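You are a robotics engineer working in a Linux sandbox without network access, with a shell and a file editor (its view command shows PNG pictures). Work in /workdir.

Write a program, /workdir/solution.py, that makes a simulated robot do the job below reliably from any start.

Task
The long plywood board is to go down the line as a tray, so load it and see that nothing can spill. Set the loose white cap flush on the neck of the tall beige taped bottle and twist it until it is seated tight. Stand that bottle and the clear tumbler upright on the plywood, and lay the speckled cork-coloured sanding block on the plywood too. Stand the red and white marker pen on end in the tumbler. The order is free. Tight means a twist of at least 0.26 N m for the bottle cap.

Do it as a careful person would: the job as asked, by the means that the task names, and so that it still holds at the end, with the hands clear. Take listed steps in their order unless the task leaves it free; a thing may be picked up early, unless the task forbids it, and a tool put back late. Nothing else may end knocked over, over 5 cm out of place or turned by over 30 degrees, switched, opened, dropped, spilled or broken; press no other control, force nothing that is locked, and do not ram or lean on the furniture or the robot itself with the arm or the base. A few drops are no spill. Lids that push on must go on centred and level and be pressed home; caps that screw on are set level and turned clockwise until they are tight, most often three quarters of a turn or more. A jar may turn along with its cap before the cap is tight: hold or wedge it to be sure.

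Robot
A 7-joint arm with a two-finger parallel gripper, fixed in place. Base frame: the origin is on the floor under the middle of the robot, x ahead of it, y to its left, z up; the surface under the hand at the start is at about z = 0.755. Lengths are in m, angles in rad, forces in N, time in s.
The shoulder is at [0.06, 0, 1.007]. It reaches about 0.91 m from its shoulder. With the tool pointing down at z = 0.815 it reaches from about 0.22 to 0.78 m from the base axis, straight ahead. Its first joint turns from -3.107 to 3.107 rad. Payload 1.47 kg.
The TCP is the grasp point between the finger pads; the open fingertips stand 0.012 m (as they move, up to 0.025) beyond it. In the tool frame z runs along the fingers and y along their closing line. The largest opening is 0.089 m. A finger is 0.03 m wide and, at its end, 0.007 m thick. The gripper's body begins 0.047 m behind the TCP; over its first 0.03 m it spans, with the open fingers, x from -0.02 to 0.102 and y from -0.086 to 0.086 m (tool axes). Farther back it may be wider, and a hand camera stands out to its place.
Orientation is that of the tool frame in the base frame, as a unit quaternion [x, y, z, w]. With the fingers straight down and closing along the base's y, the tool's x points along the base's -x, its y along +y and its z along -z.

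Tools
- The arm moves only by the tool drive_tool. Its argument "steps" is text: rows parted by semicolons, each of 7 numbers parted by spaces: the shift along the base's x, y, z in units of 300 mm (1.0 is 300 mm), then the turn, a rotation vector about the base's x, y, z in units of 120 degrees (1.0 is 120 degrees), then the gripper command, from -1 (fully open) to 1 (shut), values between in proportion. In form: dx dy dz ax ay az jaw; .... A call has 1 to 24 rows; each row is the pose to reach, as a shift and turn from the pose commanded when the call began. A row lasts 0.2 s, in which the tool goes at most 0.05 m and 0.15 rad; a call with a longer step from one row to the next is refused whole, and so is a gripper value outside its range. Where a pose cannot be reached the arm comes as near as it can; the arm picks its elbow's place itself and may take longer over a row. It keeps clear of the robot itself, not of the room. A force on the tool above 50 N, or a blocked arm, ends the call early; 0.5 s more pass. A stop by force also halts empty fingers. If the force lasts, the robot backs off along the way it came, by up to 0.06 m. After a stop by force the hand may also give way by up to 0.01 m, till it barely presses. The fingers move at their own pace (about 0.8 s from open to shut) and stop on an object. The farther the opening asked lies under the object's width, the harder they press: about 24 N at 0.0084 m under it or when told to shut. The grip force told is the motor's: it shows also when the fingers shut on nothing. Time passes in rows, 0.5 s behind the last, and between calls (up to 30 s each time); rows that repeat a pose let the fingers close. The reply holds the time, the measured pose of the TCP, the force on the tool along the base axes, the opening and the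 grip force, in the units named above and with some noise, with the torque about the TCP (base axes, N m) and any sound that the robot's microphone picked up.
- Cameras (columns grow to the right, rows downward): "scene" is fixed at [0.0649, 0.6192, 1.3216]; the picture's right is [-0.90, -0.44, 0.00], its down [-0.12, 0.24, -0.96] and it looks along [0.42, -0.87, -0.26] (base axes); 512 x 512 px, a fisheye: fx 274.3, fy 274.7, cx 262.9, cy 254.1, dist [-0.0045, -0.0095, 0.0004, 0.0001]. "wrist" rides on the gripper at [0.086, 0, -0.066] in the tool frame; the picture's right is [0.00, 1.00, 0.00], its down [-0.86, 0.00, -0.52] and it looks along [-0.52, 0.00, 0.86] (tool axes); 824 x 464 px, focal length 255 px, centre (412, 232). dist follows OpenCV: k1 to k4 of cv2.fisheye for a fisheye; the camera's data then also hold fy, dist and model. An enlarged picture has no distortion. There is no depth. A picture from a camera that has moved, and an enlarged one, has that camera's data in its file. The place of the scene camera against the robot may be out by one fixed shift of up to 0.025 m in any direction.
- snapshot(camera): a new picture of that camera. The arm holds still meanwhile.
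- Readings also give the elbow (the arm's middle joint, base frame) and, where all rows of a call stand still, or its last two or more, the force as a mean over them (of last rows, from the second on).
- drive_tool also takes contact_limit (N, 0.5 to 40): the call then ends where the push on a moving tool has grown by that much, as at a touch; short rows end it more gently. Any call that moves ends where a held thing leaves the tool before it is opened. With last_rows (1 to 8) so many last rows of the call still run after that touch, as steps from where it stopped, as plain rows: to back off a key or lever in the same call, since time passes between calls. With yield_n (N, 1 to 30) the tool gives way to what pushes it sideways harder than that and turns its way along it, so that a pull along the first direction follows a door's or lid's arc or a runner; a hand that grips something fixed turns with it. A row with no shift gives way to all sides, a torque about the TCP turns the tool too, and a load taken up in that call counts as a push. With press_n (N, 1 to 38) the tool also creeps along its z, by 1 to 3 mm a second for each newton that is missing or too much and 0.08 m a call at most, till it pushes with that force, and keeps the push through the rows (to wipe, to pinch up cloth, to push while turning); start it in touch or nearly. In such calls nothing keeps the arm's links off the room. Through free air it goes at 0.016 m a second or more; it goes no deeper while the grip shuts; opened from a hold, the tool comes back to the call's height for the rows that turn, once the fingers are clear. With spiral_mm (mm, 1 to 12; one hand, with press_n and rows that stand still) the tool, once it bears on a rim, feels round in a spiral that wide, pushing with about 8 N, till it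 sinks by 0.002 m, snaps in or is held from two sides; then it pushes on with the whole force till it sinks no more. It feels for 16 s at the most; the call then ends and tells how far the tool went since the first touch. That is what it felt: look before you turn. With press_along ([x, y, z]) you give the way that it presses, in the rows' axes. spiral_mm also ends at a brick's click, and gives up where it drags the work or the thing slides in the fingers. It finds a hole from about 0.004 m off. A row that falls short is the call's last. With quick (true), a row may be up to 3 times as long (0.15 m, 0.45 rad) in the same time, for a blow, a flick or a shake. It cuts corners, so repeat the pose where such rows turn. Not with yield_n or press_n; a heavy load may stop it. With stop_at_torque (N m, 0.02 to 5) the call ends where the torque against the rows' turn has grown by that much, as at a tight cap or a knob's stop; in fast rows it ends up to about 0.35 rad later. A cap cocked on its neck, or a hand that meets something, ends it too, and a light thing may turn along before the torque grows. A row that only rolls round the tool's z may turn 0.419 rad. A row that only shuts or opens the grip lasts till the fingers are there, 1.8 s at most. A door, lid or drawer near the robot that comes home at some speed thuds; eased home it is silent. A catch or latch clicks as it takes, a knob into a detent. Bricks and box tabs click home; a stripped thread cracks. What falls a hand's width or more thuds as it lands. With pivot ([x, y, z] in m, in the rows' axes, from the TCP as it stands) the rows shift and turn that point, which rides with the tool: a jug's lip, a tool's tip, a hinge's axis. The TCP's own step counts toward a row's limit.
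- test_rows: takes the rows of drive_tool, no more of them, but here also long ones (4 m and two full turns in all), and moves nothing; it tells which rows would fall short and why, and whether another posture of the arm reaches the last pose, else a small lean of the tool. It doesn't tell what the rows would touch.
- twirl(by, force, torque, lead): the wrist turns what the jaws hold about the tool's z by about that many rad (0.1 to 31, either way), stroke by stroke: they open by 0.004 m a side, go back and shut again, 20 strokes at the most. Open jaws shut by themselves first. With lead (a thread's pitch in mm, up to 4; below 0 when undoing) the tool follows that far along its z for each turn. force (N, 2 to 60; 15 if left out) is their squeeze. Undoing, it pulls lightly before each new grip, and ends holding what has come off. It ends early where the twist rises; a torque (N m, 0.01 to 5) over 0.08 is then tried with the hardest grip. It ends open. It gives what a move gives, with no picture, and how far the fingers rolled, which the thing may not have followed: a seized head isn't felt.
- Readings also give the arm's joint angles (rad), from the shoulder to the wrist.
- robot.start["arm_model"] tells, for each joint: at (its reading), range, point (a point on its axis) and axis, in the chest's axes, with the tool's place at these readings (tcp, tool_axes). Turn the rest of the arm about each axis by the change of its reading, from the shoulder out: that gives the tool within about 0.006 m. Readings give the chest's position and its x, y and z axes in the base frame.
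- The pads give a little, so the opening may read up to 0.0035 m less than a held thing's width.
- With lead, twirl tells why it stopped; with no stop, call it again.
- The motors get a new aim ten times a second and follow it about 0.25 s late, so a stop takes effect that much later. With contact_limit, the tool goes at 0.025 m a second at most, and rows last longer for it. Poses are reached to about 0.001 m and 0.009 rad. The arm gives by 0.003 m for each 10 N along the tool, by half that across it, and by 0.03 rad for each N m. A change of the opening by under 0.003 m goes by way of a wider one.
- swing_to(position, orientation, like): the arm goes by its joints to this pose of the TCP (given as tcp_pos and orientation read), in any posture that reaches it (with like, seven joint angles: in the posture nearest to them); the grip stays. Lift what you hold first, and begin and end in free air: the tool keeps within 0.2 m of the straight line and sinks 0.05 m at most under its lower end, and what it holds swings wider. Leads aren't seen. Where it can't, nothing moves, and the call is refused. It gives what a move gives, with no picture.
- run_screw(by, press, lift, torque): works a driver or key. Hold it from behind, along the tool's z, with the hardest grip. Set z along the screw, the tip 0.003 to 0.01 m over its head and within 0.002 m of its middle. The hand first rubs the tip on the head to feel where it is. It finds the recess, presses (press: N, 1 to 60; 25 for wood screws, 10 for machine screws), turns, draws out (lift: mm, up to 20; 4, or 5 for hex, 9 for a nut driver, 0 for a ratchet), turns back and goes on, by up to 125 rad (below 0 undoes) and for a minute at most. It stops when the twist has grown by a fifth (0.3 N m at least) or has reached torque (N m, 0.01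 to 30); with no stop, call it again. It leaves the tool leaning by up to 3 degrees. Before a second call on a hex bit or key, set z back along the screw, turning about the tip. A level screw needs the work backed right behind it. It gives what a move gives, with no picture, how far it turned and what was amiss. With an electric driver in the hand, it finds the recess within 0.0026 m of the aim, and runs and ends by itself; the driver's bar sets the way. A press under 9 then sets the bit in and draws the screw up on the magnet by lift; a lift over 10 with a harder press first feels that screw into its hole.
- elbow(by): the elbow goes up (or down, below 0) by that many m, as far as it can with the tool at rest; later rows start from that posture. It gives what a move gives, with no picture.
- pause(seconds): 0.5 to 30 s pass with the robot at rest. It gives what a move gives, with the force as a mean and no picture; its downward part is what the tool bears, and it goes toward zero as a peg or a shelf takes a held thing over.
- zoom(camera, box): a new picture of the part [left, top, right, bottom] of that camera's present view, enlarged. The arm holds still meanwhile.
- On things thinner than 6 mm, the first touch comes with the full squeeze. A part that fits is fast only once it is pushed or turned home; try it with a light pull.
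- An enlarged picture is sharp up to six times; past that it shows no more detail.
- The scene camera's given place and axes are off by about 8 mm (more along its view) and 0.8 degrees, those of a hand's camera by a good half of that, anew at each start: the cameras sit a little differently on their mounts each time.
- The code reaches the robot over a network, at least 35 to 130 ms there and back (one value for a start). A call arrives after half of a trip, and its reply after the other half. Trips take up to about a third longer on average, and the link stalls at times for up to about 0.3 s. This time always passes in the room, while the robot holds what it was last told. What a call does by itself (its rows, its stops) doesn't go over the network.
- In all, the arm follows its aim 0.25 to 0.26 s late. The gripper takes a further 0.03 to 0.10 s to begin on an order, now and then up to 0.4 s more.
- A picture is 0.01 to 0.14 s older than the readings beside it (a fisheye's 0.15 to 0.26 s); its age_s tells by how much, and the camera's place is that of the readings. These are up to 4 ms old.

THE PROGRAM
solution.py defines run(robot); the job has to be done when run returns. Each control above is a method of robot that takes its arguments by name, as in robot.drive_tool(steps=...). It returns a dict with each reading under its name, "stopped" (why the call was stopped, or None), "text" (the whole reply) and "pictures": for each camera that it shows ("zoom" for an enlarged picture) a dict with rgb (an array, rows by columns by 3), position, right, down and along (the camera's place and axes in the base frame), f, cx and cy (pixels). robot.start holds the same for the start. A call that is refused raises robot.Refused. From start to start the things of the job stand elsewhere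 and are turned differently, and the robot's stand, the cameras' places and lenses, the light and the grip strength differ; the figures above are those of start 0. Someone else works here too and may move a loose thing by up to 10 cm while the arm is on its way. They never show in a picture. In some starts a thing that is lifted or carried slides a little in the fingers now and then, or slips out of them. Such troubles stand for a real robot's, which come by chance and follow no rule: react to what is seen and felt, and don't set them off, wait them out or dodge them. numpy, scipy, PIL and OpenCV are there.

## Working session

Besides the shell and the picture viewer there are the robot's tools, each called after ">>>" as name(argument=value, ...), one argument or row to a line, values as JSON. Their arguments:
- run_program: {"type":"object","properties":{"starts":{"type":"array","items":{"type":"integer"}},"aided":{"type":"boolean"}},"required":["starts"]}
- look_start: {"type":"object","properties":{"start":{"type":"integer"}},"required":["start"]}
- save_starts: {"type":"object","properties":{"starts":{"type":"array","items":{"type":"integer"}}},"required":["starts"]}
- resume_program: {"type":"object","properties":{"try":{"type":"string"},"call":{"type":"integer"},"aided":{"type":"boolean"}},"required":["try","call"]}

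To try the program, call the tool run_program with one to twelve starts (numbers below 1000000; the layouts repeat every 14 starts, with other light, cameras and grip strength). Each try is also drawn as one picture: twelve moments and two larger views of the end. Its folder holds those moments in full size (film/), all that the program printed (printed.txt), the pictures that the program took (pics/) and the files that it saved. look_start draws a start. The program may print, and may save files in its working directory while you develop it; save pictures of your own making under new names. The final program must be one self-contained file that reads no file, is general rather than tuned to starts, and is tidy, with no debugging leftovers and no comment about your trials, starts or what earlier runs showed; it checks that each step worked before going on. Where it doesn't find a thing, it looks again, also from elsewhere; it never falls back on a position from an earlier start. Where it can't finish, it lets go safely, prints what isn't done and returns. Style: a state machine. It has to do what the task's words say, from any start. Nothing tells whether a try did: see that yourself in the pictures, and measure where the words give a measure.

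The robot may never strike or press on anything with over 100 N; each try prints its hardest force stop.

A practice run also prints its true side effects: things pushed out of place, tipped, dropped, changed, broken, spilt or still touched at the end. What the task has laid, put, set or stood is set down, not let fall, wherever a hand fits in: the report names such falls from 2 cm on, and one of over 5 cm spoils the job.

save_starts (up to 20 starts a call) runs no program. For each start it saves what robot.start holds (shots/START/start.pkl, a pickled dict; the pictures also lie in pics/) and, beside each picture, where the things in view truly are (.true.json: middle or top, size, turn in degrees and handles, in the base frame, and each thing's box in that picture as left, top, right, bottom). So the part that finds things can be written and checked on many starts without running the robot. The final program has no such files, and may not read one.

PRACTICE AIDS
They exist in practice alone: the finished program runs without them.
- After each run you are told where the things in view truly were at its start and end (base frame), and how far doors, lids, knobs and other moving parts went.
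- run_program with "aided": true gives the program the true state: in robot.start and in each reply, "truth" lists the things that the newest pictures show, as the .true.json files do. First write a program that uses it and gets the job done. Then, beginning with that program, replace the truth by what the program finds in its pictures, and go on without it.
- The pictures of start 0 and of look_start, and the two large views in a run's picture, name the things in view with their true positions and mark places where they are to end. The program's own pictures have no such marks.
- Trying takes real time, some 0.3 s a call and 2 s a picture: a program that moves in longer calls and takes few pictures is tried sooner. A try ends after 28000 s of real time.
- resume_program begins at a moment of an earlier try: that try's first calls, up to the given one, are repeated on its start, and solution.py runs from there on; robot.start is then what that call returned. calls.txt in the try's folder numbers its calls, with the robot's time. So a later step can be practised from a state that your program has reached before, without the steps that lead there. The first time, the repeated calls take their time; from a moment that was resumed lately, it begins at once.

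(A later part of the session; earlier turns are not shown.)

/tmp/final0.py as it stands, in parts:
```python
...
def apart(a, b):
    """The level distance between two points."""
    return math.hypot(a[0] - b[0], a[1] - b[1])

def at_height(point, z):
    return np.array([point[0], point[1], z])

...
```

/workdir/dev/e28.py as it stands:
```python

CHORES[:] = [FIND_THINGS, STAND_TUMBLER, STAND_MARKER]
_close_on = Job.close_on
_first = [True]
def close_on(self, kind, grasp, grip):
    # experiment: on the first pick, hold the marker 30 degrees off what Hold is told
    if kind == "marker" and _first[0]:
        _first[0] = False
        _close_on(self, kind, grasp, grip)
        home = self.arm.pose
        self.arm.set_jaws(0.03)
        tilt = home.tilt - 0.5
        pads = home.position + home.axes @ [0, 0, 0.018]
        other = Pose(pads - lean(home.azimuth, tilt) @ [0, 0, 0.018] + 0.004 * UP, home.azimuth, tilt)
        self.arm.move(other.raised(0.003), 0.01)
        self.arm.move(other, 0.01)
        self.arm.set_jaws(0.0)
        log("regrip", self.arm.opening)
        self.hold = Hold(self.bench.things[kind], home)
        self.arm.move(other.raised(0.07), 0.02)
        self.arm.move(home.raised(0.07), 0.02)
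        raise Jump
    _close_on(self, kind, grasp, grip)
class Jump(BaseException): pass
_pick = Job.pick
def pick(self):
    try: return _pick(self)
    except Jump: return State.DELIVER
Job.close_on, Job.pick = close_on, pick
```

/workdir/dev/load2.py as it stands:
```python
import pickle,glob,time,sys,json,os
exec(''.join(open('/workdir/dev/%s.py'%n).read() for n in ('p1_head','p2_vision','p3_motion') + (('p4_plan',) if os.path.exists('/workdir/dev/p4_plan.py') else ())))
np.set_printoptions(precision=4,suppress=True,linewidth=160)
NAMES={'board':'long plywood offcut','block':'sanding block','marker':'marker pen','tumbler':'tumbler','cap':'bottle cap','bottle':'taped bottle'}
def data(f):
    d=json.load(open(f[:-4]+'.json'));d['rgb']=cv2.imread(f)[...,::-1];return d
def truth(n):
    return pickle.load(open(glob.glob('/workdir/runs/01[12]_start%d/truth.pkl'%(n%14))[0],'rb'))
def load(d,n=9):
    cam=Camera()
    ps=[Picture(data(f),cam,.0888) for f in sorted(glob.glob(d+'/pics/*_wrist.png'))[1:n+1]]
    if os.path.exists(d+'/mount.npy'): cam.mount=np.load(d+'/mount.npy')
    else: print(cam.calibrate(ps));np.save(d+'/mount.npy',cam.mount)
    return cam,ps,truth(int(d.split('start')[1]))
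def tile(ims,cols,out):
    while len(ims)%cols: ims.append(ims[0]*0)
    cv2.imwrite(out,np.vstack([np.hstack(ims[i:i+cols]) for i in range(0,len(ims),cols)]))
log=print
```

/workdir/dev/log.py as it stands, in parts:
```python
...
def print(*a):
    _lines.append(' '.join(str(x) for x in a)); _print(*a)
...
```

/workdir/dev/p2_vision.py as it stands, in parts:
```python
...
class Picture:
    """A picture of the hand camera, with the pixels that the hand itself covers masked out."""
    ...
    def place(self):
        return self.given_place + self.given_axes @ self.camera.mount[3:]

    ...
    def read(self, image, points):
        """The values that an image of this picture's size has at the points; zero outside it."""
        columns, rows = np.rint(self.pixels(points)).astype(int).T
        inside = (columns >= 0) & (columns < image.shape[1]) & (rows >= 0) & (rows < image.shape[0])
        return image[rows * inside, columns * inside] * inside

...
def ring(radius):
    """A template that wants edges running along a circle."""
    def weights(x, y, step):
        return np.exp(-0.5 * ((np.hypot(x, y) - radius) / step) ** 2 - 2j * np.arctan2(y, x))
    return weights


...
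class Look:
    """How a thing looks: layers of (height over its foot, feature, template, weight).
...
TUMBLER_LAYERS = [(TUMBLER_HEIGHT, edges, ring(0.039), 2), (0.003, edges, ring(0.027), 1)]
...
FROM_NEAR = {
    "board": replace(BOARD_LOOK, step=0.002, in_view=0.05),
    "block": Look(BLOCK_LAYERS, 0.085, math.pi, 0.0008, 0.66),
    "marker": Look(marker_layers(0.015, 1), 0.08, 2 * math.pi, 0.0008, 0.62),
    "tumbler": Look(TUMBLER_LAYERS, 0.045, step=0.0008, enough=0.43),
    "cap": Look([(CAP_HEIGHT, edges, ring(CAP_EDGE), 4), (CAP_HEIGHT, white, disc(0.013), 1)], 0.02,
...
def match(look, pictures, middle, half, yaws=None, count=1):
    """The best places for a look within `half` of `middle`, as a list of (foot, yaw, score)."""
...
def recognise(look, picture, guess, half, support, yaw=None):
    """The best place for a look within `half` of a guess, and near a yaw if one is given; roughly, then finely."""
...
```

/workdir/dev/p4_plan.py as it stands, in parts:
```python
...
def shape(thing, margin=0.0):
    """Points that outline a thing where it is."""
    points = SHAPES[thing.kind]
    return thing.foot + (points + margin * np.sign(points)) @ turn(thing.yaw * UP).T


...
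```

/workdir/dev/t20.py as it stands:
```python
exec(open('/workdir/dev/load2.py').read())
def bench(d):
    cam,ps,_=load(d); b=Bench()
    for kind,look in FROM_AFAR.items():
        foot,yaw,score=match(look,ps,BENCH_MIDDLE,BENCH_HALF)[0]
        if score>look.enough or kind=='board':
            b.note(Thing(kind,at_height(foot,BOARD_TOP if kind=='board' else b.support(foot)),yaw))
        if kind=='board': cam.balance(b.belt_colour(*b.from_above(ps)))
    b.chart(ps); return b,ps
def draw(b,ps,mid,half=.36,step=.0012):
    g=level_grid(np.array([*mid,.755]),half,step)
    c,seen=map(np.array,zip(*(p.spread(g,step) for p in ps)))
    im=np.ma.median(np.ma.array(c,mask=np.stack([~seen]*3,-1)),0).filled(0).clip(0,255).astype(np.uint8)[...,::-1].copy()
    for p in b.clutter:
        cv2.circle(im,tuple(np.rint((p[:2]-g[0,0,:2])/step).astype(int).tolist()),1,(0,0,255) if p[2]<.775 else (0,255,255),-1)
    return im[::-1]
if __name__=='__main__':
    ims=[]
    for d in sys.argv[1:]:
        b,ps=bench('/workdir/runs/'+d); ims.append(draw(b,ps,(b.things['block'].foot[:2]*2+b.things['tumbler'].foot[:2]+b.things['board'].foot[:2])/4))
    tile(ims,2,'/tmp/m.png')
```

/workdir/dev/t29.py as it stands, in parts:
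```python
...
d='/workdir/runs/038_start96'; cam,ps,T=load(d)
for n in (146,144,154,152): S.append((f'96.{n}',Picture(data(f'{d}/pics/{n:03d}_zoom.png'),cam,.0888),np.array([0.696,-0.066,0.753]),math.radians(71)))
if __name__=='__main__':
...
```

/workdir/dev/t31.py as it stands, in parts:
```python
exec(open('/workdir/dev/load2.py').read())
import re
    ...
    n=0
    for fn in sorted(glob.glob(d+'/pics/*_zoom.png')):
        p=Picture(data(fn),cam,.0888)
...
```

```bash
cd /workdir && cut -c1-170 runs/042_start117/log.txt | sed -n '/grasp cap/,$p' | head -90
```

```text
  grasp cap [  0. -12.] 0.0325 28.2 [-0.602, -0.014, -0.061, 2.63, -0.009, 0.733, 0.005]
  route [([0.304, -0.192, 0.811], 0.0), ([0.351, -0.148, 0.811], -0.1), ([0.502, -0.177, 0.811], 0.0), ([0.502, -0.177, 0.811], 0.0)]
   [-0.483, 0.393, 0.11, 1.977, -0.051, 0.984, 0.031]
  route [([0.504, -0.178, 0.811], 0.0), ([0.504, -0.178, 1.067], 0.0), ([0.465, -0.303, 1.067], 0.0), ([0.465, -0.303, 1.067], 0.0)]
   [-0.614, 0.293, -0.037, 1.354, 0.009, 1.702, -0.01]
  spot bottle [ 0.4616 -0.3005  0.747 ] yaw 0 score 0.81 off 0.3 0.012
  fit cap True [0. 0. 0.] [ 0.3 -0.5  1.7]
  spot capped bottle [ 0.467  -0.3012  0.747 ] yaw 0 score 0.82 off 5.4 0.012
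  spot capped bottle [ 0.467  -0.3012  0.747 ] yaw 0 score 0.83 off 5.4 0.012
  spot capped bottle [ 0.4649 -0.3049  0.747 ] yaw 0 score 0.52 off 4.2 0.012
  spot capped bottle [ 0.465  -0.3048  0.747 ] yaw 0 score 0.52 off 4.1 0.12
  spot capped bottle [ 0.465  -0.3049  0.747 ] yaw 0 score 0.52 off 0.2 0.012
SCREW: the bottle is no longer in sight
  spot capped bottle [ 0.4665 -0.3011  0.747 ] yaw 0 score 0.80 off 0.5 0.012
  spot capped bottle [ 0.4653 -0.3052  0.747 ] yaw 0 score 0.52 off 4.3 0.012
  spot capped bottle [ 0.4653 -0.3053  0.747 ] yaw 0 score 0.53 off 4.3 0.12
  spot capped bottle [ 0.4652 -0.3052  0.747 ] yaw 0 score 0.53 off 0.1 0.012
SCREW: the bottle is no longer in sight
  spot capped bottle [ 0.4664 -0.3012  0.747 ] yaw 0 score 0.79 off 0.1 0.012
  grasp bottle [143.   0.] 0.0346 28.4 [-0.569, 0.098, -0.075, 1.78, 0.009, 1.269, -2.503]
  bear 9.0 0 [-0.44  0.05  7.27]
  sunk -0.0003 None 0.01
  bear 1.0 0 [0.2  0.15 2.18]
SCREW: the cap did not sink as it turned
  spot capped bottle [ 0.4686 -0.3128  0.747 ] yaw 0 score 0.62 off 11.8 0.012
  spot capped bottle [ 0.4704 -0.3046  0.747 ] yaw 0 score 0.52 off 8.3 0.012
  spot capped bottle [ 0.4715 -0.3166  0.747 ] yaw 0 score 0.48 off 4.9 0.12
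  spot capped bottle [ 0.4705 -0.3045  0.747 ] yaw 0 score 0.51 off 12.1 0.012
SCREW: the bottle is no longer in sight
  spot capped bottle [ 0.4678 -0.3125  0.747 ] yaw 0 score 0.64 off 0.8 0.012
  spot capped bottle [ 0.47   -0.3045  0.747 ] yaw 0 score 0.50 off 8.3 0.012
  spot capped bottle [ 0.4714 -0.3165  0.747 ] yaw 0 score 0.49 off 5.4 0.12
  spot capped bottle [ 0.47   -0.3046  0.747 ] yaw 0 score 0.51 off 12.0 0.012
SCREW: the bottle is no longer in sight
  spot capped bottle [ 0.4677 -0.3126  0.747 ] yaw 0 score 0.64 off 0.1 0.012
  grasp bottle [143.   0.] 0.0357 27.3 [-0.611, 0.122, -0.044, 1.749, 0.003, 1.272, -2.506]
  bear 9.0 1 [-0.07  0.87  8.73]
  sunk 0.0012 None 0.08
  bear 1.0 0 [-0.29 -0.3   1.37]
  spot capped bottle [ 0.4679 -0.3149  0.747 ] yaw 0 score 0.65 off 2.4 0.012
  cap top [ 0.3 -0.4 11.9]
  bear 37.0 1 [ 0.02  0.66 36.9 ]
  twist [-1.6  0.  38.1] [0.05, 0.08, 0.05]
  twist [-3.7  0.6 38.4] [0.1, 0.17, 0.0]
  twist [-2.   0.8 38.1] [0.13, 0.11, 0.02]
  twist [-4.2  1.8 37.9] [0.18, 0.22, 0.03]
  twist [-3.5  1.1 38.6] [0.2, 0.24, 0.03]
  twist [-4.4  1.2 37. ] [0.23, 0.28, 0.02]
  twist [-3.3  1.4 36.3] [0.2, 0.18, 0.05]
  twist [-2.   1.4 36.3] [0.28, 0.21, 0.08]
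  stop: stopped in row 8: the held thing left the tool; the commanded pose is now the measured one
  bear 1.0 1 [ 0.33 -0.19  0.95]
TIGHTEN: the cap is not down on its seat
  spot capped bottle [ 0.4709 -0.3078  0.747 ] yaw 0 score 0.92 off 7.7 0.012
  spot capped bottle [ 0.471  -0.3079  0.747 ] yaw 0 score 0.85 off 0.2 0.012
  spot capped bottle [ 0.471  -0.3078  0.747 ] yaw 0 score 0.78 off 0.2 0.012
  grasp bottle [143.   0.] 0.0319 27.9 [-0.576, 0.119, -0.073, 1.752, 0.01, 1.269, -2.508]
  bear 9.0 1 [-0.77  0.16  8.95]
  stop: stopped in row 18: the torque grew by the amount asked; the commanded pose is now the measured one
  sunk 0.0021 stopped in row 18: the torque grew by the amount asked; the commanded pose is now the measured one -0.03
  bear 1.0 0 [-0.43  0.68  1.11]
  spot capped bottle [ 0.4694 -0.3068  0.747 ] yaw 0 score 0.92 off 1.8 0.012
  spot capped bottle [ 0.4694 -0.3068  0.747 ] yaw 0 score 0.84 off 0.1 0.012
  cap top [-0.   0.  -0.4]
  bear 37.0 1 [ 0.83  0.14 36.76]
  twist [ 1.2 -2.1 36.1] [-0.08, -0.03, 0.32]
  twist [ 1.5 -1.3 37.8] [-0.17, 0.17, 0.42]
  stop: stopped in row 6: the held thing left the tool; the commanded pose is now the measured one
  bear 1.0 1 [ 0.1  -0.14  0.71]
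The cap took a twist of 0.42 N m.
  spot board [ 0.7553 -0.0374  0.753 ] yaw 99 score 0.99 off 0.4 0.012
  spot capped bottle [ 0.4691 -0.3071  0.747 ] yaw 0 score 0.92 off 0.4 0.012
  spot capped bottle [ 0.4688 -0.3066  0.747 ] yaw 0 score 0.83 off 0.6 0.012
  spot capped bottle [ 0.4686 -0.3067  0.747 ] yaw 0 score 0.72 off 0.3 0.012
  grasp bottle [-0. 20.] 0.0323 27.9 [-0.623, -0.145, -0.021, 2.197, 0.0, 0.74, 0.005]
  route [([0.464, -0.303, 1.041], -0.0), ([0.766, -0.145, 1.041], -0.0), ([0.766, -0.145, 1.039], -0.0)]
   [-0.29, 0.634, 0.148, 1.072, -0.105, 1.094, 0.042]
  spot board [ 0.7559 -0.0378  0.753 ] yaw 99 score 0.99 off 0.7 0.012
  route [([0.766, -0.145, 1.039], -0.0)]
   [-0.288, 0.635, 0.145, 1.066, -0.106, 1.098, 0.051]
  put down True 0.0 [ 0.  -0.1 -4.5] 0.0323
  spot capped bottle [ 0.7722 -0.1455  0.753 ] yaw 0 score 0.92 off 0.3 0.012
  spot board [ 0.7552 -0.0377  0.753 ] yaw 99 score 0.99 off 0.7 0.012
  spot block [0.7465 0.072  0.753 ] yaw 7 score 0.80 off 1.7 0.012
  spot board [ 0.7553 -0.0372  0.753 ] yaw 99 score 0.99 off 0.5 0.012
  spot tumbler [ 0.746  -0.0378  0.753 ] yaw 0 score 0.75 off 0.5 0.012
  spot board [ 0.7552 -0.0375  0.753 ] yaw 99 score 0.99 off 0.3 0.012
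  marker 616 856
  spot capped bottle [ 0.7722 -0.1455  0.753 ] yaw 0 score 0.92 off 0.0 0.012
  spot board [ 0.755  -0.0377  0.753 ] yaw 99 score 0.99 off 0.3 0.012
```

```bash
cd /workdir && ls runs/042_start117/pics | grep zoom.png | tr '\n' ' '; echo; grep -n "" runs/042_start117/calls.txt | sed -n 200,300p | cut -c1-110
```

```text
036_zoom.png 040_zoom.png 046_zoom.png 060_zoom.png 064_zoom.png 066_zoom.png 069_zoom.png 072_zoom.png 078_zoom.png 087_zoom.png 098_zoom.png 100_zoom.png 103_zoom.png 108_zoom.png 112_zoom.png 118_zoom.png 121_zoom.png 128_zoom.png 138_zoom.png 140_zoom.png 144_zoom.png 147_zoom.png 153_zoom.png 162_zoom.png 168_zoom.png 179_zoom.png 182_zoom.png 186_zoom.png 192_zoom.png 195_zoom.png 209_zoom.png 213_zoom.png 217_zoom.png 222_zoom.png 235_zoom.png 245_zoom.png 248_zoom.png 254_zoom.png 256_zoom.png 258_zoom.png 265_zoom.png 271_zoom.png 273_zoom.png 275_zoom.png 282_zoom.png 301_zoom.png 306_zoom.png 308_zoom.png 310_zoom.png 318_zoom.png 323_zoom.png 325_zoom.png 327_zoom.png 335_zoom.png 352_zoom.png 381_zoom.png 386_zoom.png 389_zoom.png 402_zoom.png 407_zoom.png 425_zoom.png 428_zoom.png 433_zoom.png 437_zoom.png 443_zoom.png 452_zoom.png 454_zoom.png 457_zoom.png 459_zoom.png 463_zoom.png 465_zoom.png 468_zoom.png 471_zoom.png 474_zoom.png 476_zoom.png 
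200:200 333.6 s drive_tool
201:201 337.3 s drive_tool
202:202 338.8 s drive_tool
203:203 340.4 s drive_tool
204:204 341.5 s drive_tool
205:205 343.1 s drive_tool
206:206 345.1 s swing_to
207:207 346.1 s pause
208:208 346.2 s zoom
209:209 347.1 s swing_to
210:210 348.1 s pause
211:211 348.2 s zoom
212:212 351.9 s swing_to
213:213 353.4 s drive_tool
214:214 354.4 s drive_tool
215:215 355.5 s pause
216:216 355.5 s zoom
217:217 356.7 s pause
218:218 356.8 s zoom
219:219 358.0 s pause
220:220 358.1 s zoom
221:221 360.0 s drive_tool
222:222 361.5 s drive_tool
223:223 362.5 s drive_tool
224:224 363.9 s drive_tool
225:225 367.4 s swing_to
226:226 368.4 s pause
227:227 368.5 s zoom
228:228 372.2 s swing_to
229:229 373.8 s drive_tool
230:230 374.9 s drive_tool
231:231 375.9 s pause
232:232 376.0 s zoom
233:233 377.2 s pause
234:234 377.2 s zoom
235:235 378.4 s pause
236:236 378.5 s zoom
237:237 380.2 s drive_tool
238:238 381.8 s drive_tool
239:239 382.8 s drive_tool
240:240 384.1 s drive_tool
241:241 387.6 s swing_to
242:242 388.7 s pause
243:243 388.8 s zoom
244:244 392.4 s swing_to
245:245 394.0 s drive_tool
246:246 394.9 s drive_tool
247:247 398.1 s drive_tool
248:248 399.7 s drive_tool
249:249 402.6 s drive_tool
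250:250 408.0 s drive_tool
251:251 410.9 s drive_tool
252:252 412.5 s drive_tool
253:253 414.0 s drive_tool
254:254 415.1 s drive_tool
255:255 416.6 s drive_tool
256:256 417.8 s drive_tool
257:257 419.0 s drive_tool
258:258 422.8 s swing_to
259:259 423.8 s pause
260:260 423.9 s zoom
261:261 427.6 s swing_to
262:262 429.2 s drive_tool
263:263 430.3 s drive_tool
264:264 431.4 s pause
265:265 431.4 s zoom
266:266 432.6 s pause
267:267 432.7 s zoom
268:268 433.9 s pause
269:269 434.0 s zoom
270:270 435.5 s drive_tool
271:271 437.1 s drive_tool
272:272 438.0 s drive_tool
273:273 439.4 s drive_tool
274:274 442.9 s swing_to
275:275 444.0 s pause
276:276 444.0 s zoom
277:277 447.8 s swing_to
278:278 449.3 s drive_tool
279:279 450.3 s drive_tool
280:280 451.5 s pause
281:281 451.6 s zoom
282:282 452.8 s pause
283:283 452.9 s zoom
284:284 454.1 s pause
285:285 454.1 s zoom
286:286 455.8 s drive_tool
287:287 457.4 s drive_tool
288:288 458.4 s drive_tool
289:289 459.7 s drive_tool
290:290 463.3 s swing_to
291:291 464.3 s pause
292:292 464.4 s zoom
293:293 468.1 s swing_to
294:294 469.6 s drive_tool
295:295 470.6 s drive_tool
296:296 473.7 s drive_tool
297:297 475.3 s drive_tool
298:298 478.2 s drive_tool
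299:299 481.2 s drive_tool
300:300 488.9 s drive_tool
```

```bash
cd /workdir && ls runs/042_start114/pics | grep zoom.png | tr '\n' ' ' | cut -c1-900; cat dev/mont.py; cut -c1-150 runs/042_start114/log.txt | sed -n '96,175p' | grep -v "off 1[0-9][0-9]" | grep -vE "0.755 \] yaw 0 score 0.[012]" | head -50
```

```text
036_zoom.png 040_zoom.png 047_zoom.png 056_zoom.png 067_zoom.png 070_zoom.png 073_zoom.png 077_zoom.png 080_zoom.png 086_zoom.png 088_zoom.png 091_zoom.png 099_zoom.png 103_zoom.png 106_zoom.png 112_zoom.png 116_zoom.png 128_zoom.png 131_zoom.png 134_zoom.png 136_zoom.png 139_zoom.png 142_zoom.png 148_zoom.png 151_zoom.png 153_zoom.png 155_zoom.png 163_zoom.png 167_zoom.png 170_zoom.png 172_zoom.png 174_zoom.png 177_zoom.png 179_zoom.png 182_zoom.png 211_zoom.png 213_zoom.png 215_zoom.png 219_zoom.png 221_zoom.png 223_zoom.png 226_zoom.png 228_zoom.png 230_zoom.png 234_zoom.png 236_zoom.png 238_zoom.png 241_zoom.png 243_zoom.png 245_zoom.png 251_zoom.png 254_zoom.png 257_zoom.png 263_zoom.png 266_zoom.png 268_zoom.png 270_zoom.png 278_zoom.png 281_zoom.png 284_zoom.png 286_zoom.png 288_zoom.png 291_zoom.png 293_zoom.png 296_zoom.png 324_zoom.png 327_zoom.png 329_zoom.png 332_zoom.png 334
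import sys,cv2,numpy as np
out=sys.argv[1];cols=int(sys.argv[2]);w=int(sys.argv[3]);fs=sys.argv[4:]
ims=[]
for f in fs:
    im=cv2.imread(f)
    if im is None: print('missing',f);continue
    s=w/im.shape[1];im=cv2.resize(im,None,fx=s,fy=s,interpolation=cv2.INTER_AREA if s<1 else cv2.INTER_CUBIC)
    cv2.putText(im,'/'.join(f.split('/')[-3:])[-48:],(4,14),0,.45,(0,255,255),1)
    ims.append(im)
rows=[]
for i in range(0,len(ims),cols):
    r=ims[i:i+cols];h=max(x.shape[0] for x in r)
    row=np.zeros((h,w*cols,3),np.uint8)
    for j,x in enumerate(r): row[:x.shape[0],j*w:j*w+min(w,x.shape[1])]=x[:,:w]
    rows.append(row)
cv2.imwrite(out,np.vstack(rows))
orientation: [0.93, -0.16, 0.327, 0.056]
ft_force: [0.6, 0.2, 0.3]
mean force: [0.14, 0.09, -0.42]
ft_torque: [0.0, -0.01, -0.02]
gripper_width: 0.0885
grip_force: 0.0
joint angles: [-2.525, -1.299, -0.501, 2.318, 0.072, 2.534, -2.171]
elbow: [0.2673, 0
PICK: the arm fell short of its aim
  spot board [0.5759 0.6185 0.753 ] yaw 153 score 0.99 off 0.5 0.012
  spot bottle [0.547  0.2768 0.755 ] yaw 0 score 0.81 off 0.3 0.012
  spot tumbler [0.4693 0.4612 0.747 ] yaw 0 score 0.43 off 3.7 0.012
  spot tumbler [0.4665 0.4591 0.747 ] yaw 0 score 0.29 off 0.3 0.012
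  spot tumbler [0.469  0.4611 0.747 ] yaw 0 score 0.43 off 2.6 0.012
  spot tumbler [0.4664 0.4593 0.747 ] yaw 0 score 0.30 off 0.6 0.012
PICK: the tumbler is not to be found
  spot board [0.5759 0.6184 0.753 ] yaw 153 score 0.99 off 0.2 0.012
  spot bottle [0.5472 0.2771 0.755 ] yaw 0 score 0.87 off 0.4 0.012
  spot tumbler [0.4694 0.4607 0.747 ] yaw 0 score 0.42 off 3.6 0.012
  spot tumbler [0.4667 0.4591 0.747 ] yaw 0 score 0.28 off 0.5 0.012
  spot tumbler [0.4695 0.4612 0.747 ] yaw 0 score 0.41 off 3.9 0.012
  spot tumbler [0.4663 0.4589 0.747 ] yaw 0 score 0.29 off 0.9 0.012
  spot tumbler [ 0.9127 -0.1536  0.755 ] yaw 0 score 0.37 off 20.5 0.012
PICK: the tumbler is not to be found
  spot board [0.5759 0.6185 0.753 ] yaw 153 score 0.99 off 0.2 0.012
  spot bottle [0.5473 0.2769 0.755 ] yaw 0 score 0.87 off 0.2 0.012
  spot tumbler [0.4694 0.461  0.747 ] yaw 0 score 0.43 off 3.7 0.012
  grasp tumbler [23. 35.] 0.0835 22.3 [0.604, 0.476, 0.291, 2.04, 0.939, 0.134, -1.314]
  route [([0.468, 0.462, 0.871], 0.4), ([0.576, 0.619, 0.871], 0.0), ([0.576, 0.619, 0.869], 0.0)]
   [1.07, 0.969, -0.297, 1.154, 0.443, 0.45, -0.244]
  spot board [0.5762 0.6194 0.753 ] yaw 153 score 0.99 off 0.9 0.012
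  route [([0.576, 0.619, 0.869], 0.0)]
   [1.07, 0.969, -0.297, 1.154, 0.443, 0.45, -0.244]
  put down True 5.9 [-0.5  0.4 -1.6] 0.0777
  spot tumbler [0.57   0.6165 0.753 ] yaw 0 score 0.92 off 6.0 0.012
  spot board [0.5763 0.6185 0.753 ] yaw 153 score 0.98 off 0.9 0.012
  spot tumbler [0.5701 0.6164 0.753 ] yaw 0 score 0.93 off 0.1 0.012
  spot marker [0.1512 0.6518 0.755 ] yaw 147 score 0.89 off 4.3 0.012
  spot marker [0.1531 0.6514 0.755 ] yaw 147 score 0.82 off 1.9 0.012
  grasp marker [-111.  -20.] 0.0166 22.6 [1.262, 0.735, 0.012, 1.569, 0.469, 0.799, 1.522]
  route [([0.194, 0.625, 0.81], -1.9), ([0.416, 0.619, 0.984], -0.2), ([0.416, 0.619, 0.984], -0.2)]
   [1.358, 0.449, -0.398, 1.848, -0.527, -0.024, 0.726]
  spot tumbler [0.5692 0.6163 0.753 ] yaw 0 score 0.82 off 0.8 0.012
  route [([0.416, 0.619, 0.984], -0.2), ([0.572, 0.619, 0.984], -0.0), ([0.572, 0.619, 0.984], -0.0)]
   [0.745, 0.723, 0.148, 1.405, -0.374, 0.122, 0.276]
  wood 0.02691427
  put down True 1.0 [-0.5  0.   0.8] 0.0166
```

```bash
cd /workdir && P=runs/042_start117/pics; python dev/mont.py /tmp/m.png 4 380 $P/222_zoom.png $P/235_zoom.png $P/245_zoom.png $P/254_zoom.png $P/265_zoom.png $P/301_zoom.png $P/306_zoom.png $P/352_zoom.png; P=runs/042_start114/pics; python dev/mont.py /tmp/m2.png 4 380 $P/131_zoom.png $P/136_zoom.png $P/139_zoom.png $P/142_zoom.png $P/148_zoom.png $P/151_zoom.png $P/170_zoom.png $P/177_zoom.png
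```

```text
(no output)
```

View /tmp/m.png

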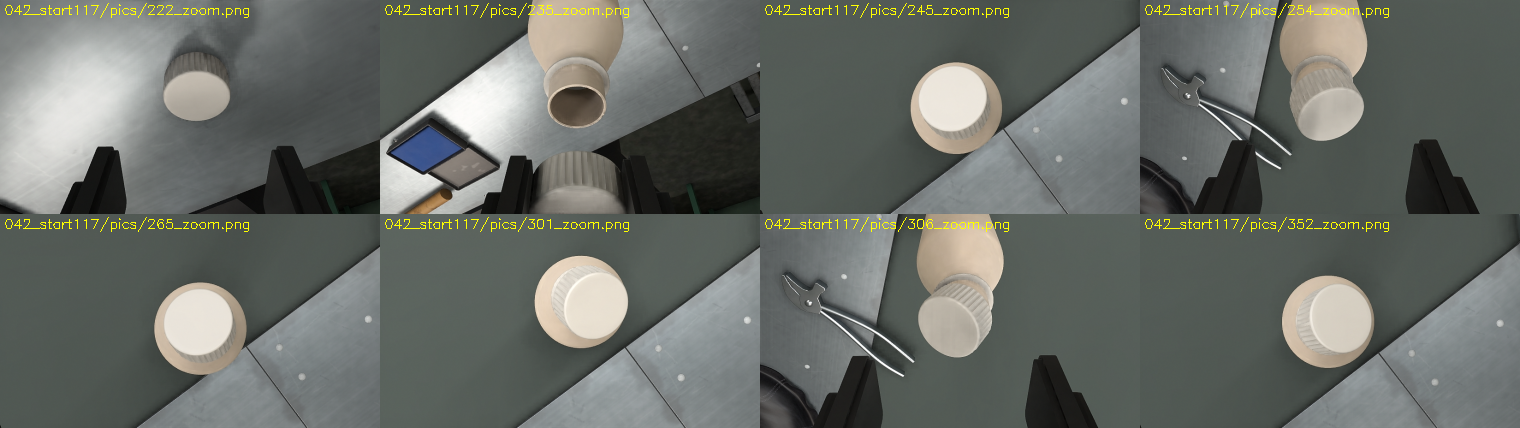

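View /tmp/m2.png

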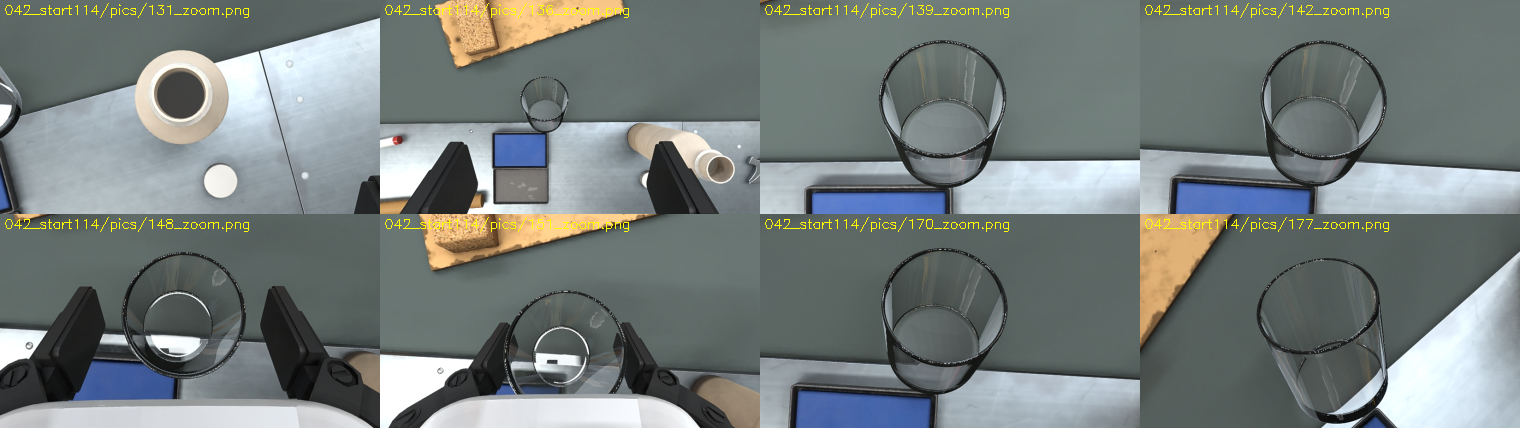

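```bash
cd /workdir && python - <<'E'
import glob,re
rows=[]
for f in sorted(glob.glob('runs/0[3-4]*_start*/log.txt')):
    L=open(f).read().split('\n')
    for i,l in enumerate(L):
        if 'fit cap' in l and 'fit cap' not in L[i+1]:
            z=re.findall(r'\[([^\]]*)\]',l)[-1].split()
            nxt=[x for x in L[i+1:i+3] if 'spot capped' in x]
            g=[x for x in L[:i] if 'grasp cap' in x][-1:]
            if nxt: rows.append((float(re.search(r'off ([\d.]+)',nxt[0]).group(1)),float(z[-1]),float(re.search(r'score ([\d.]+)',nxt[0]).group(1)),f.split('/')[1],g[0][12:36] if g else ''))
rows.sort()
print(len(rows)); print(' '.join('%.1f'%r[0] for r in rows)); print(' '.join('%.1f'%z for z in sorted(r[1] for r in rows)))
for r in rows[-8:]: print(r)
E
cut -c1-150 runs/042_start117/log.txt | sed -n '/DELIVER/,/grasp cap/p' | head -30; grep -B8 DELIVER runs/042_start117/log.txt | cut -c1-150; grep -n "def \|^[A-Z]" dev/e28.py dev/load2.py | head -30
```

```text
63
0.1 0.2 0.3 0.3 0.4 0.4 0.5 0.5 0.5 0.5 0.5 0.6 0.6 0.6 0.7 0.7 0.8 0.8 0.8 0.8 0.8 0.8 0.9 0.9 0.9 1.0 1.0 1.0 1.1 1.1 1.1 1.1 1.2 1.2 1.2 1.2 1.2 1.2 1.3 1.3 1.3 1.3 1.3 1.3 1.4 1.4 1.5 1.5 1.5 1.5 1.6 1.6 1.7 1.7 1.7 2.1 2.2 2.2 2.3 2.6 3.5 3.8 5.4
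-2.9 -2.4 -2.0 -1.9 -1.6 -1.5 -0.9 -0.9 -0.8 -0.8 -0.8 -0.8 -0.7 -0.7 -0.7 -0.7 -0.7 -0.7 -0.7 -0.7 -0.6 -0.6 -0.6 -0.6 -0.6 -0.6 -0.6 -0.6 -0.6 -0.6 -0.6 -0.6 -0.5 -0.5 -0.5 -0.5 -0.5 -0.5 -0.5 -0.5 -0.5 -0.5 -0.5 -0.5 -0.5 -0.5 -0.4 -0.4 -0.4 -0.4 -0.4 -0.4 -0.3 -0.3 -0.3 -0.3 -0.3 -0.3 -0.2 1.7 3.2 7.0 7.1
(2.1, -0.3, 0.95, '038_start95', '[  0. -12.] 0.0323 28.2 ')
(2.2, -2.0, 0.94, '038_start88', '[-0. -0.] 0.0323 28.0 [0')
(2.2, -0.2, 0.93, '032_start68', '[-0.  0.] 0.032 28.4 [-0')
(2.3, -0.3, 0.94, '033_start77', '[35. -0.] 0.0318 28.1 [-')
(2.6, -1.6, 0.94, '034_start81', '[  0. -12.] 0.0325 27.9 ')
(3.5, -1.9, 0.91, '031_start39', '[ -0. -12.] 0.0324 27.7 ')
(3.8, -1.5, 0.95, '042_start109', '[  0. -12.] 0.0323 20.9 ')
(5.4, 1.7, 0.82, '042_start117', '[  0. -12.] 0.0325 28.2 ')
DELIVER: a move was stopped: stopped in row 19: the held thing left the tool; the commanded pose is now the measured one
  spot board [ 0.7556 -0.0376  0.753 ] yaw 99 score 0.96 off 0.6 0.012
  spot block [0.7105 0.0963 0.753 ] yaw 32 score 0.19 off 17.5 0.012
  spot block [0.5992 0.1209 0.747 ] yaw 36 score 0.94 off 104.0 0.12
  spot block [0.5993 0.1207 0.747 ] yaw 36 score 0.96 off 0.2 0.012
  spot block [0.5979 0.1216 0.747 ] yaw 36 score 0.97 off 1.7 0.012
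  spot block [0.6007 0.1238 0.747 ] yaw 36 score 0.94 off 3.6 0.012
  grasp block [23.  0.] 0.0619 27.3 [0.202, 0.536, 0.019, 1.909, -0.009, 0.695, -0.401]
  route [([0.597, 0.121, 0.805], 0.4), ([0.737, 0.071, 0.805], 0.0), ([0.737, 0.071, 0.803], 0.0)]
   [0.154, 0.922, -0.082, 1.141, 0.077, 1.079, -0.04]
  spot board [ 0.755  -0.0358  0.753 ] yaw 98 score 0.99 off 1.9 0.012
  route [([0.737, 0.071, 0.803], 0.0)]
   [0.154, 0.923, -0.084, 1.141, 0.079, 1.079, -0.031]
  put down True 0.0 [-0.1 -0.2  0. ] 0.0619
  spot block [0.7458 0.0705 0.753 ] yaw 5 score 0.79 off 6.8 0.012
  spot board [ 0.755  -0.0372  0.753 ] yaw 99 score 0.99 off 1.5 0.012
  spot board [ 0.7549 -0.0374  0.753 ] yaw 99 score 0.98 off 0.2 0.012
  swing refused [-0.9084 -1.0207 -0.0002  2.5519  0.0001  1.0675 -0.0003] [-0.042, 0.213, -0.014, 1.541, 0.005, 0.845, -0.007]
  spot bottle [ 0.2747 -0.2762  0.755 ] yaw 0 score 0.86 off 1.0 0.012
  spot tumbler [ 0.3599 -0.0719  0.755 ] yaw 0 score 0.93 off 0.8 0.012
  spot tumbler [ 0.36   -0.0724  0.755 ] yaw 0 score 0.75 off 0.5 0.012
  spot tumbler [ 0.3593 -0.0719  0.755 ] yaw 0 score 0.72 off 0.8 0.012
  grasp tumbler [ 0. -0.] 0.0774 27.7 [-0.216, -0.29, -0.017, 2.787, -0.017, 0.651, 0.01]
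  route [([0.36, -0.072, 0.865], 0.0), ([0.745, -0.039, 0.865], -0.0), ([0.745, -0.039, 0.863], -0.0)]
   [-0.077, 0.906, 0.038, 0.991, -0.035, 1.255, 0.016]
  spot board [ 0.7557 -0.0374  0.753 ] yaw 99 score 0.98 off 0.7 0.012
  route [([0.745, -0.039, 0.863], -0.0)]
   [-0.08, 0.897, 0.042, 1.007, -0.03, 1.241, 0.012]
  put down True 5.2 [ 0.2 -0.5 -2.7] 0.0774
  spot tumbler [ 0.7462 -0.0379  0.753 ] yaw 0 score 0.92 off 2.2 0.012
  swing refused [-1.0173 -0.7905 -0.0001  2.3229  0.0001  1.0664 -0.0003] [-0.63, 0.044, -0.091, 1.522, 0.003, 1.388, -0.002]
  spot board [ 0.755  -0.0374  0.753 ] yaw 99 score 0.99 off 0.1 0.012
  spot block [0.356  0.2113 0.755 ] yaw 98 score 0.99 off 2.2 0.012
  spot block [0.3551 0.214  0.755 ] yaw 98 score 0.95 off 2.9 0.012
  grasp block [62.  0.] 0.0619 28.2 [0.604, 0.038, 0.016, 2.637, 0.002, 0.464, -1.093]
  route [([0.356, 0.211, 0.805], 1.1), ([0.738, 0.071, 0.805], 0.0), ([0.738, 0.071, 0.803], 0.0)]
  stop: stopped in row 19: the held thing left the tool; the commanded pose is now the measured one
DELIVER: a move was stopped: stopped in row 19: the held thing left the tool; the commanded pose is now the measured one
dev/e28.py:2:CHORES[:] = [FIND_THINGS, STAND_TUMBLER, STAND_MARKER]
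dev/e28.py:5:def close_on(self, kind, grasp, grip):
dev/e28.py:26:def pick(self):
dev/e28.py:29:Job.close_on, Job.pick = close_on, pick
dev/load2.py:4:NAMES={'board':'long plywood offcut','block':'sanding block','marker':'marker pen','tumbler':'tumbler','cap':'bottle cap','bottle':'taped bottle'}
dev/load2.py:5:def data(f):
dev/load2.py:7:def truth(n):
dev/load2.py:9:def load(d,n=9):
dev/load2.py:15:def tile(ims,cols,out):
```

```bash
cd /workdir && cat dev/load2.py; sed -n 1,40p dev/t21.py; cat dev/e28.py
```

```text
import pickle,glob,time,sys,json,os
exec(''.join(open('/workdir/dev/%s.py'%n).read() for n in ('p1_head','p2_vision','p3_motion') + (('p4_plan',) if os.path.exists('/workdir/dev/p4_plan.py') else ())))
np.set_printoptions(precision=4,suppress=True,linewidth=160)
NAMES={'board':'long plywood offcut','block':'sanding block','marker':'marker pen','tumbler':'tumbler','cap':'bottle cap','bottle':'taped bottle'}
def data(f):
    d=json.load(open(f[:-4]+'.json'));d['rgb']=cv2.imread(f)[...,::-1];return d
def truth(n):
    return pickle.load(open(glob.glob('/workdir/runs/01[12]_start%d/truth.pkl'%(n%14))[0],'rb'))
def load(d,n=9):
    cam=Camera()
    ps=[Picture(data(f),cam,.0888) for f in sorted(glob.glob(d+'/pics/*_wrist.png'))[1:n+1]]
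    if os.path.exists(d+'/mount.npy'): cam.mount=np.load(d+'/mount.npy')
    else: print(cam.calibrate(ps));np.save(d+'/mount.npy',cam.mount)
    return cam,ps,truth(int(d.split('start')[1]))
def tile(ims,cols,out):
    while len(ims)%cols: ims.append(ims[0]*0)
    cv2.imwrite(out,np.vstack([np.hstack(ims[i:i+cols]) for i in range(0,len(ims),cols)]))
log=print
exec(open('/workdir/dev/t20.py').read().split("if __name__")[0])
exec(open('/workdir/dev/p5_planner.py').read())
K=Kinematics(pickle.load(open(sorted(glob.glob('/workdir/shots/*/start.pkl'))[0],'rb')))
if __name__=='__main__':
    b,ps=bench('/workdir/runs/032_start66')
    b.note(Thing('block',np.array([.681,.098,.753]),math.radians(177)))
    b.note(Thing('tumbler',np.array([.532,.09,.755])))
    P=Planner(K,b); g=P.pick(b.things['tumbler'],'board'); h=Hold(b.things['tumbler'],g)
    c,e=P.set_down(h,'board'); print(g,e)
    _c=cheapest
    def cheapest(o,f):
        def ff(s,bud):
            r=f(s,bud); print([p.position.round(3).tolist() for p in s],round(r,2)); return r
        return _c(o,ff)
    print(P.route(h,g,e.raised(.025),.025))
    print(b.clutter[(abs(b.clutter[:,0]-.52)<.006)&(abs(b.clutter[:,1]-.2)<.012)])

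CHORES[:] = [FIND_THINGS, STAND_TUMBLER, STAND_MARKER]
_close_on = Job.close_on
_first = [True]
def close_on(self, kind, grasp, grip):
    # experiment: on the first pick, hold the marker 30 degrees off what Hold is told
    if kind == "marker" and _first[0]:
        _first[0] = False
        _close_on(self, kind, grasp, grip)
        home = self.arm.pose
        self.arm.set_jaws(0.03)
        tilt = home.tilt - 0.5
        pads = home.position + home.axes @ [0, 0, 0.018]
        other = Pose(pads - lean(home.azimuth, tilt) @ [0, 0, 0.018] + 0.004 * UP, home.azimuth, tilt)
        self.arm.move(other.raised(0.003), 0.01)
        self.arm.move(other, 0.01)
        self.arm.set_jaws(0.0)
        log("regrip", self.arm.opening)
        self.hold = Hold(self.bench.things[kind], home)
        self.arm.move(other.raised(0.07), 0.02)
        self.arm.move(home.raised(0.07), 0.02)
        raise Jump
    _close_on(self, kind, grasp, grip)
class Jump(BaseException): pass
_pick = Job.pick
def pick(self):
    try: return _pick(self)
    except Jump: return State.DELIVER
Job.close_on, Job.pick = close_on, pick
```

```bash
cd /workdir && cat > dev/t33.py <<'E'
exec(open('/workdir/dev/load2.py').read())
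log=lambda *a:0
def ring2(radius, shift=0.0):
    def weights(x, y, step):
        return np.exp(-0.5 * ((np.hypot(x - shift, y) - radius) / step) ** 2 - 2j * np.arctan2(y, x - shift))
    return weights
d='/workdir/runs/042_start114'
cam,ps,_=load(d)
up=FROM_NEAR['tumbler']
looks={'up':up}
for h,s in ((0.094,0.012),(0.097,0.012),(0.094,0.008),(0.094,0.015)):
    looks['%g/%g'%(h,s)]=replace(up,layers=[(h,edges,ring2(0.039),2),(0.006,edges,ring2(0.027,s),1)],period=2*math.pi)
g=np.array([0.467,0.460,0.747])
for n,op in ((139,.0888),(142,.0888),(148,.0888),(151,.0888),(170,.0888),(177,.0888),(211,.0888)):
    p=Picture(data(f'{d}/pics/{n:03d}_zoom.png'),cam,op); o=[]
    for k,l in looks.items():
        t=time.time(); f,y,s=recognise(l,p,g,0.012,lambda q:0.747); o.append(f'{k} {f[:2].round(4)} {math.degrees(y):4.0f} {s:.2f} {time.time()-t:.1f}s')
    print(n,' | '.join(o))
E
python dev/t33.py
```

```text
True
139 up [0.4691 0.4614]    0 0.45 0.1s | 0.094/0.012 [0.4695 0.461 ]   -3 0.49 1.8s | 0.097/0.012 [0.4697 0.4607]   -3 0.46 1.8s | 0.094/0.008 [0.4691 0.4615]    1 0.45 1.8s | 0.094/0.015 [0.4693 0.4614]    0 0.51 1.8s
142 up [0.4695 0.4609]    0 0.44 0.1s | 0.094/0.012 [0.4693 0.4607]  182 0.45 1.8s | 0.097/0.012 [0.4654 0.4584]  179 0.44 1.6s | 0.094/0.008 [0.4693 0.4609]  181 0.43 1.8s | 0.094/0.015 [0.4687 0.4611]  179 0.49 1.8s
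148 up [0.4661 0.459 ]    0 0.49 0.1s | 0.094/0.012 [0.4659 0.4589]  180 0.53 1.7s | 0.097/0.012 [0.4669 0.4591]  180 0.52 1.8s | 0.094/0.008 [0.4661 0.4591]  180 0.51 1.8s | 0.094/0.015 [0.4658 0.459 ]  181 0.54 1.9s
151 up [0.4655 0.4585]    0 0.42 0.1s | 0.094/0.012 [0.4652 0.4586]  179 0.42 1.9s | 0.097/0.012 [0.4666 0.4601]  176 0.38 1.9s | 0.094/0.008 [0.4658 0.4591]  177 0.42 2.0s | 0.094/0.015 [0.4654 0.4587]  177 0.43 2.0s
170 up [0.4693 0.4613]    0 0.42 0.1s | 0.094/0.012 [0.4655 0.4592]  178 0.43 1.9s | 0.097/0.012 [0.4653 0.4593]  176 0.43 2.1s | 0.094/0.008 [0.4689 0.4614]  180 0.40 1.9s | 0.094/0.015 [0.4682 0.4616]  178 0.48 2.0s
177 up [0.4664 0.4592]    0 0.29 0.1s | 0.094/0.012 [0.4638 0.4587]  183 0.31 1.9s | 0.097/0.012 [0.4622 0.4584]  184 0.35 1.7s | 0.094/0.008 [0.4654 0.4592]  182 0.29 1.8s | 0.094/0.015 [0.4645 0.4588]  184 0.36 1.6s
211 up [0.4696 0.4611]    0 0.42 0.1s | 0.094/0.012 [0.4655 0.4587]  179 0.43 1.7s | 0.097/0.012 [0.4653 0.4586]  177 0.43 1.7s | 0.094/0.008 [0.4694 0.4611]  181 0.41 1.6s | 0.094/0.015 [0.4684 0.4615]  179 0.48 1.6s
```

```bash
cd /workdir && P=runs/042_start114/pics; python dev/mont.py /tmp/m2.png 2 700 $P/139_zoom.png $P/177_zoom.png $P/148_zoom.png $P/151_zoom.png; cat >> dev/t33.py <<'E'
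for n in (139,148,177):
    p=Picture(data(f'{d}/pics/{n:03d}_zoom.png'),cam,.0888)
    for h,r in ((0.092,0.039),(0.097,0.039),(0.087,0.039),(0.003,0.027),(0.008,0.027),(0.014,0.027),(0.02,0.027)):
        f,y,s=match(Look([(h,edges,ring(r),1)],0.045,step=0.0008),[p],g,0.035)[0]; print(n,h,f[:2].round(4),round(float(s),2))
E
python dev/t33.py | tail -21
```

```text
139 0.092 [0.4688 0.4618] 0.7
139 0.097 [0.4692 0.4609] 0.61
139 0.087 [0.4686 0.4621] 0.77
139 0.003 [0.4394 0.4512] 0.37
139 0.008 [0.4405 0.4504] 0.37
139 0.014 [0.4415 0.4496] 0.39
139 0.02 [0.4423 0.4489] 0.39
148 0.092 [0.4658 0.4592] 0.74
148 0.097 [0.4672 0.4594] 0.75
148 0.087 [0.4662 0.4585] 0.69
148 0.003 [0.4367 0.4508] 0.32
148 0.008 [0.4385 0.4512] 0.34
148 0.014 [0.4408 0.4516] 0.34
148 0.02 [0.4431 0.4519] 0.34
177 0.092 [0.4665 0.4593] 0.42
177 0.097 [0.4637 0.4592] 0.42
177 0.087 [0.4693 0.4596] 0.43
177 0.003 [0.4478 0.4464] 0.41
177 0.008 [0.4467 0.4463] 0.41
177 0.014 [0.4452 0.4462] 0.42
177 0.02 [0.4436 0.446 ] 0.42
```

View /tmp/m2.png

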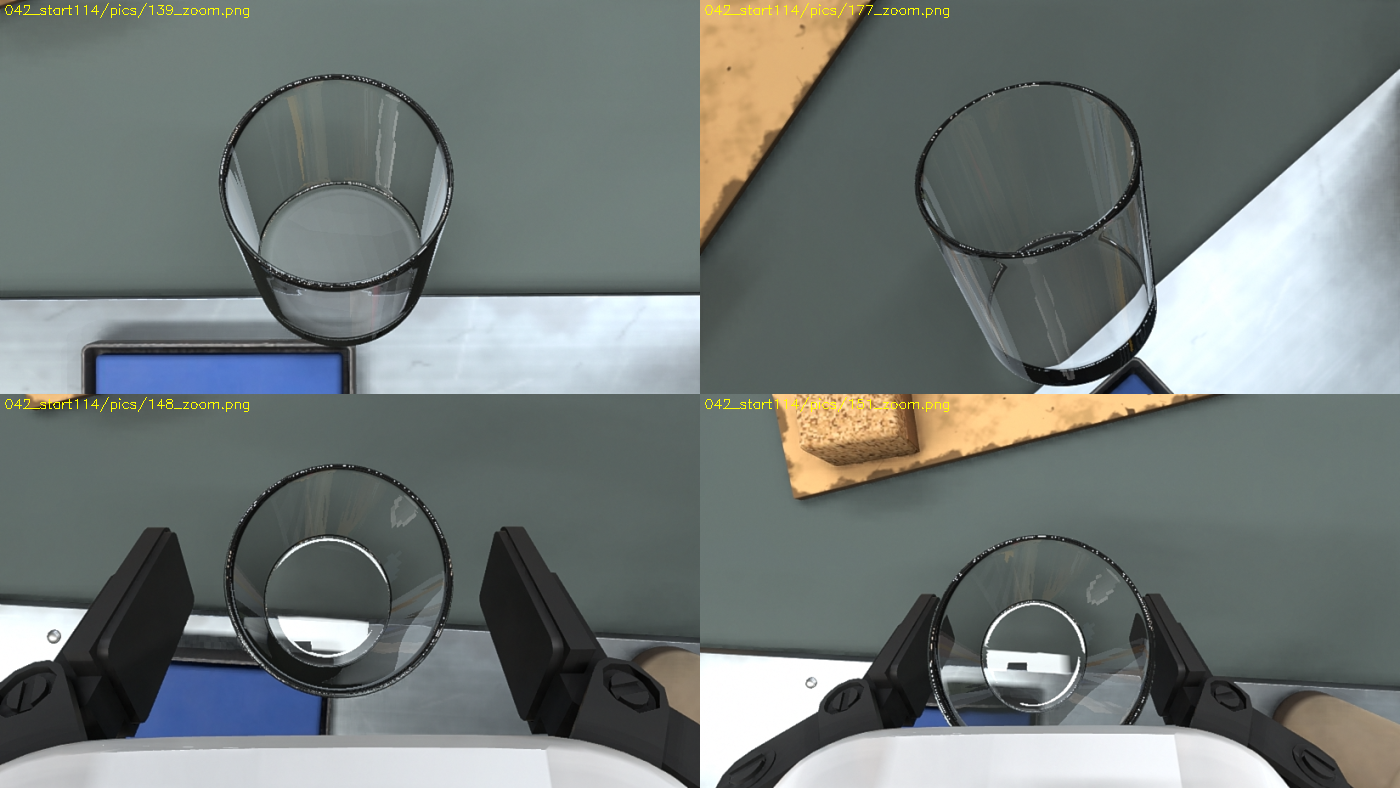

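```bash
cd /workdir && cat > dev/t34.py <<'E'
exec(open('/workdir/dev/load2.py').read())
log=lambda *a:0
rim=Look(TUMBLER_LAYERS[:1],0.045,step=0.0008,enough=0.6)
for d,true in (('042_start114',[(.37,.283),(.397,.228),(.467,.46),(.57,.617)]),('042_start116',[(.388,.203),(.359,.537)]),('042_start110',[(.223,-.128),(.739,.022)])):
    d='/workdir/runs/'+d; cam,ps,_=load(d); res=[]
    fs=sorted(glob.glob(d+'/pics/*_zoom.png'))
    for f in fs[::max(1,len(fs)//45)]:
        p=Picture(data(f),cam,.0888)
        if p.place[2]<1.1: continue
        ray=p.given_axes@np.r_[(np.array(p.rgb.shape[1::-1])/2-p.centre)/p.focal,1]
        g=at_height(p.place+ray*(0.845-p.place[2])/ray[2],0.753)
        for foot,_,s in match(replace(rim,step=0.002),[p],g,0.15,count=4):
            if min(apart(foot,t) for t in true)>0.02:
                f2,_,s2=match(rim,[p],foot,0.012)[0]; res.append((round(float(s2),2),f[-12:-9],f2[:2].round(3).tolist()))
    print(d[-3:],sorted(res)[::-1][:6])
E
python dev/t34.py
```

```text
114 [(0.79, '362', [0.549, 0.279]), (0.78, '254', [0.548, 0.279]), (0.78, '131', [0.549, 0.28]), (0.73, '761', [0.683, 0.585]), (0.59, '747', [0.541, 0.404]), (0.58, '722', [0.541, 0.403])]
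True
116 [(0.87, '369', [0.428, 0.458]), (0.85, '391', [0.429, 0.457]), (0.84, '367', [0.428, 0.458]), (0.83, '389', [0.429, 0.457]), (0.81, '348', [0.526, 0.133]), (0.78, '343', [0.642, 0.165])]
True
110 [(0.79, '367', [0.708, -0.084]), (0.78, '364', [0.708, -0.084]), (0.76, '345', [0.709, -0.084]), (0.76, '343', [0.708, -0.084]), (0.75, '161', [0.147, -0.123]), (0.72, '076', [0.322, -0.368])]
```

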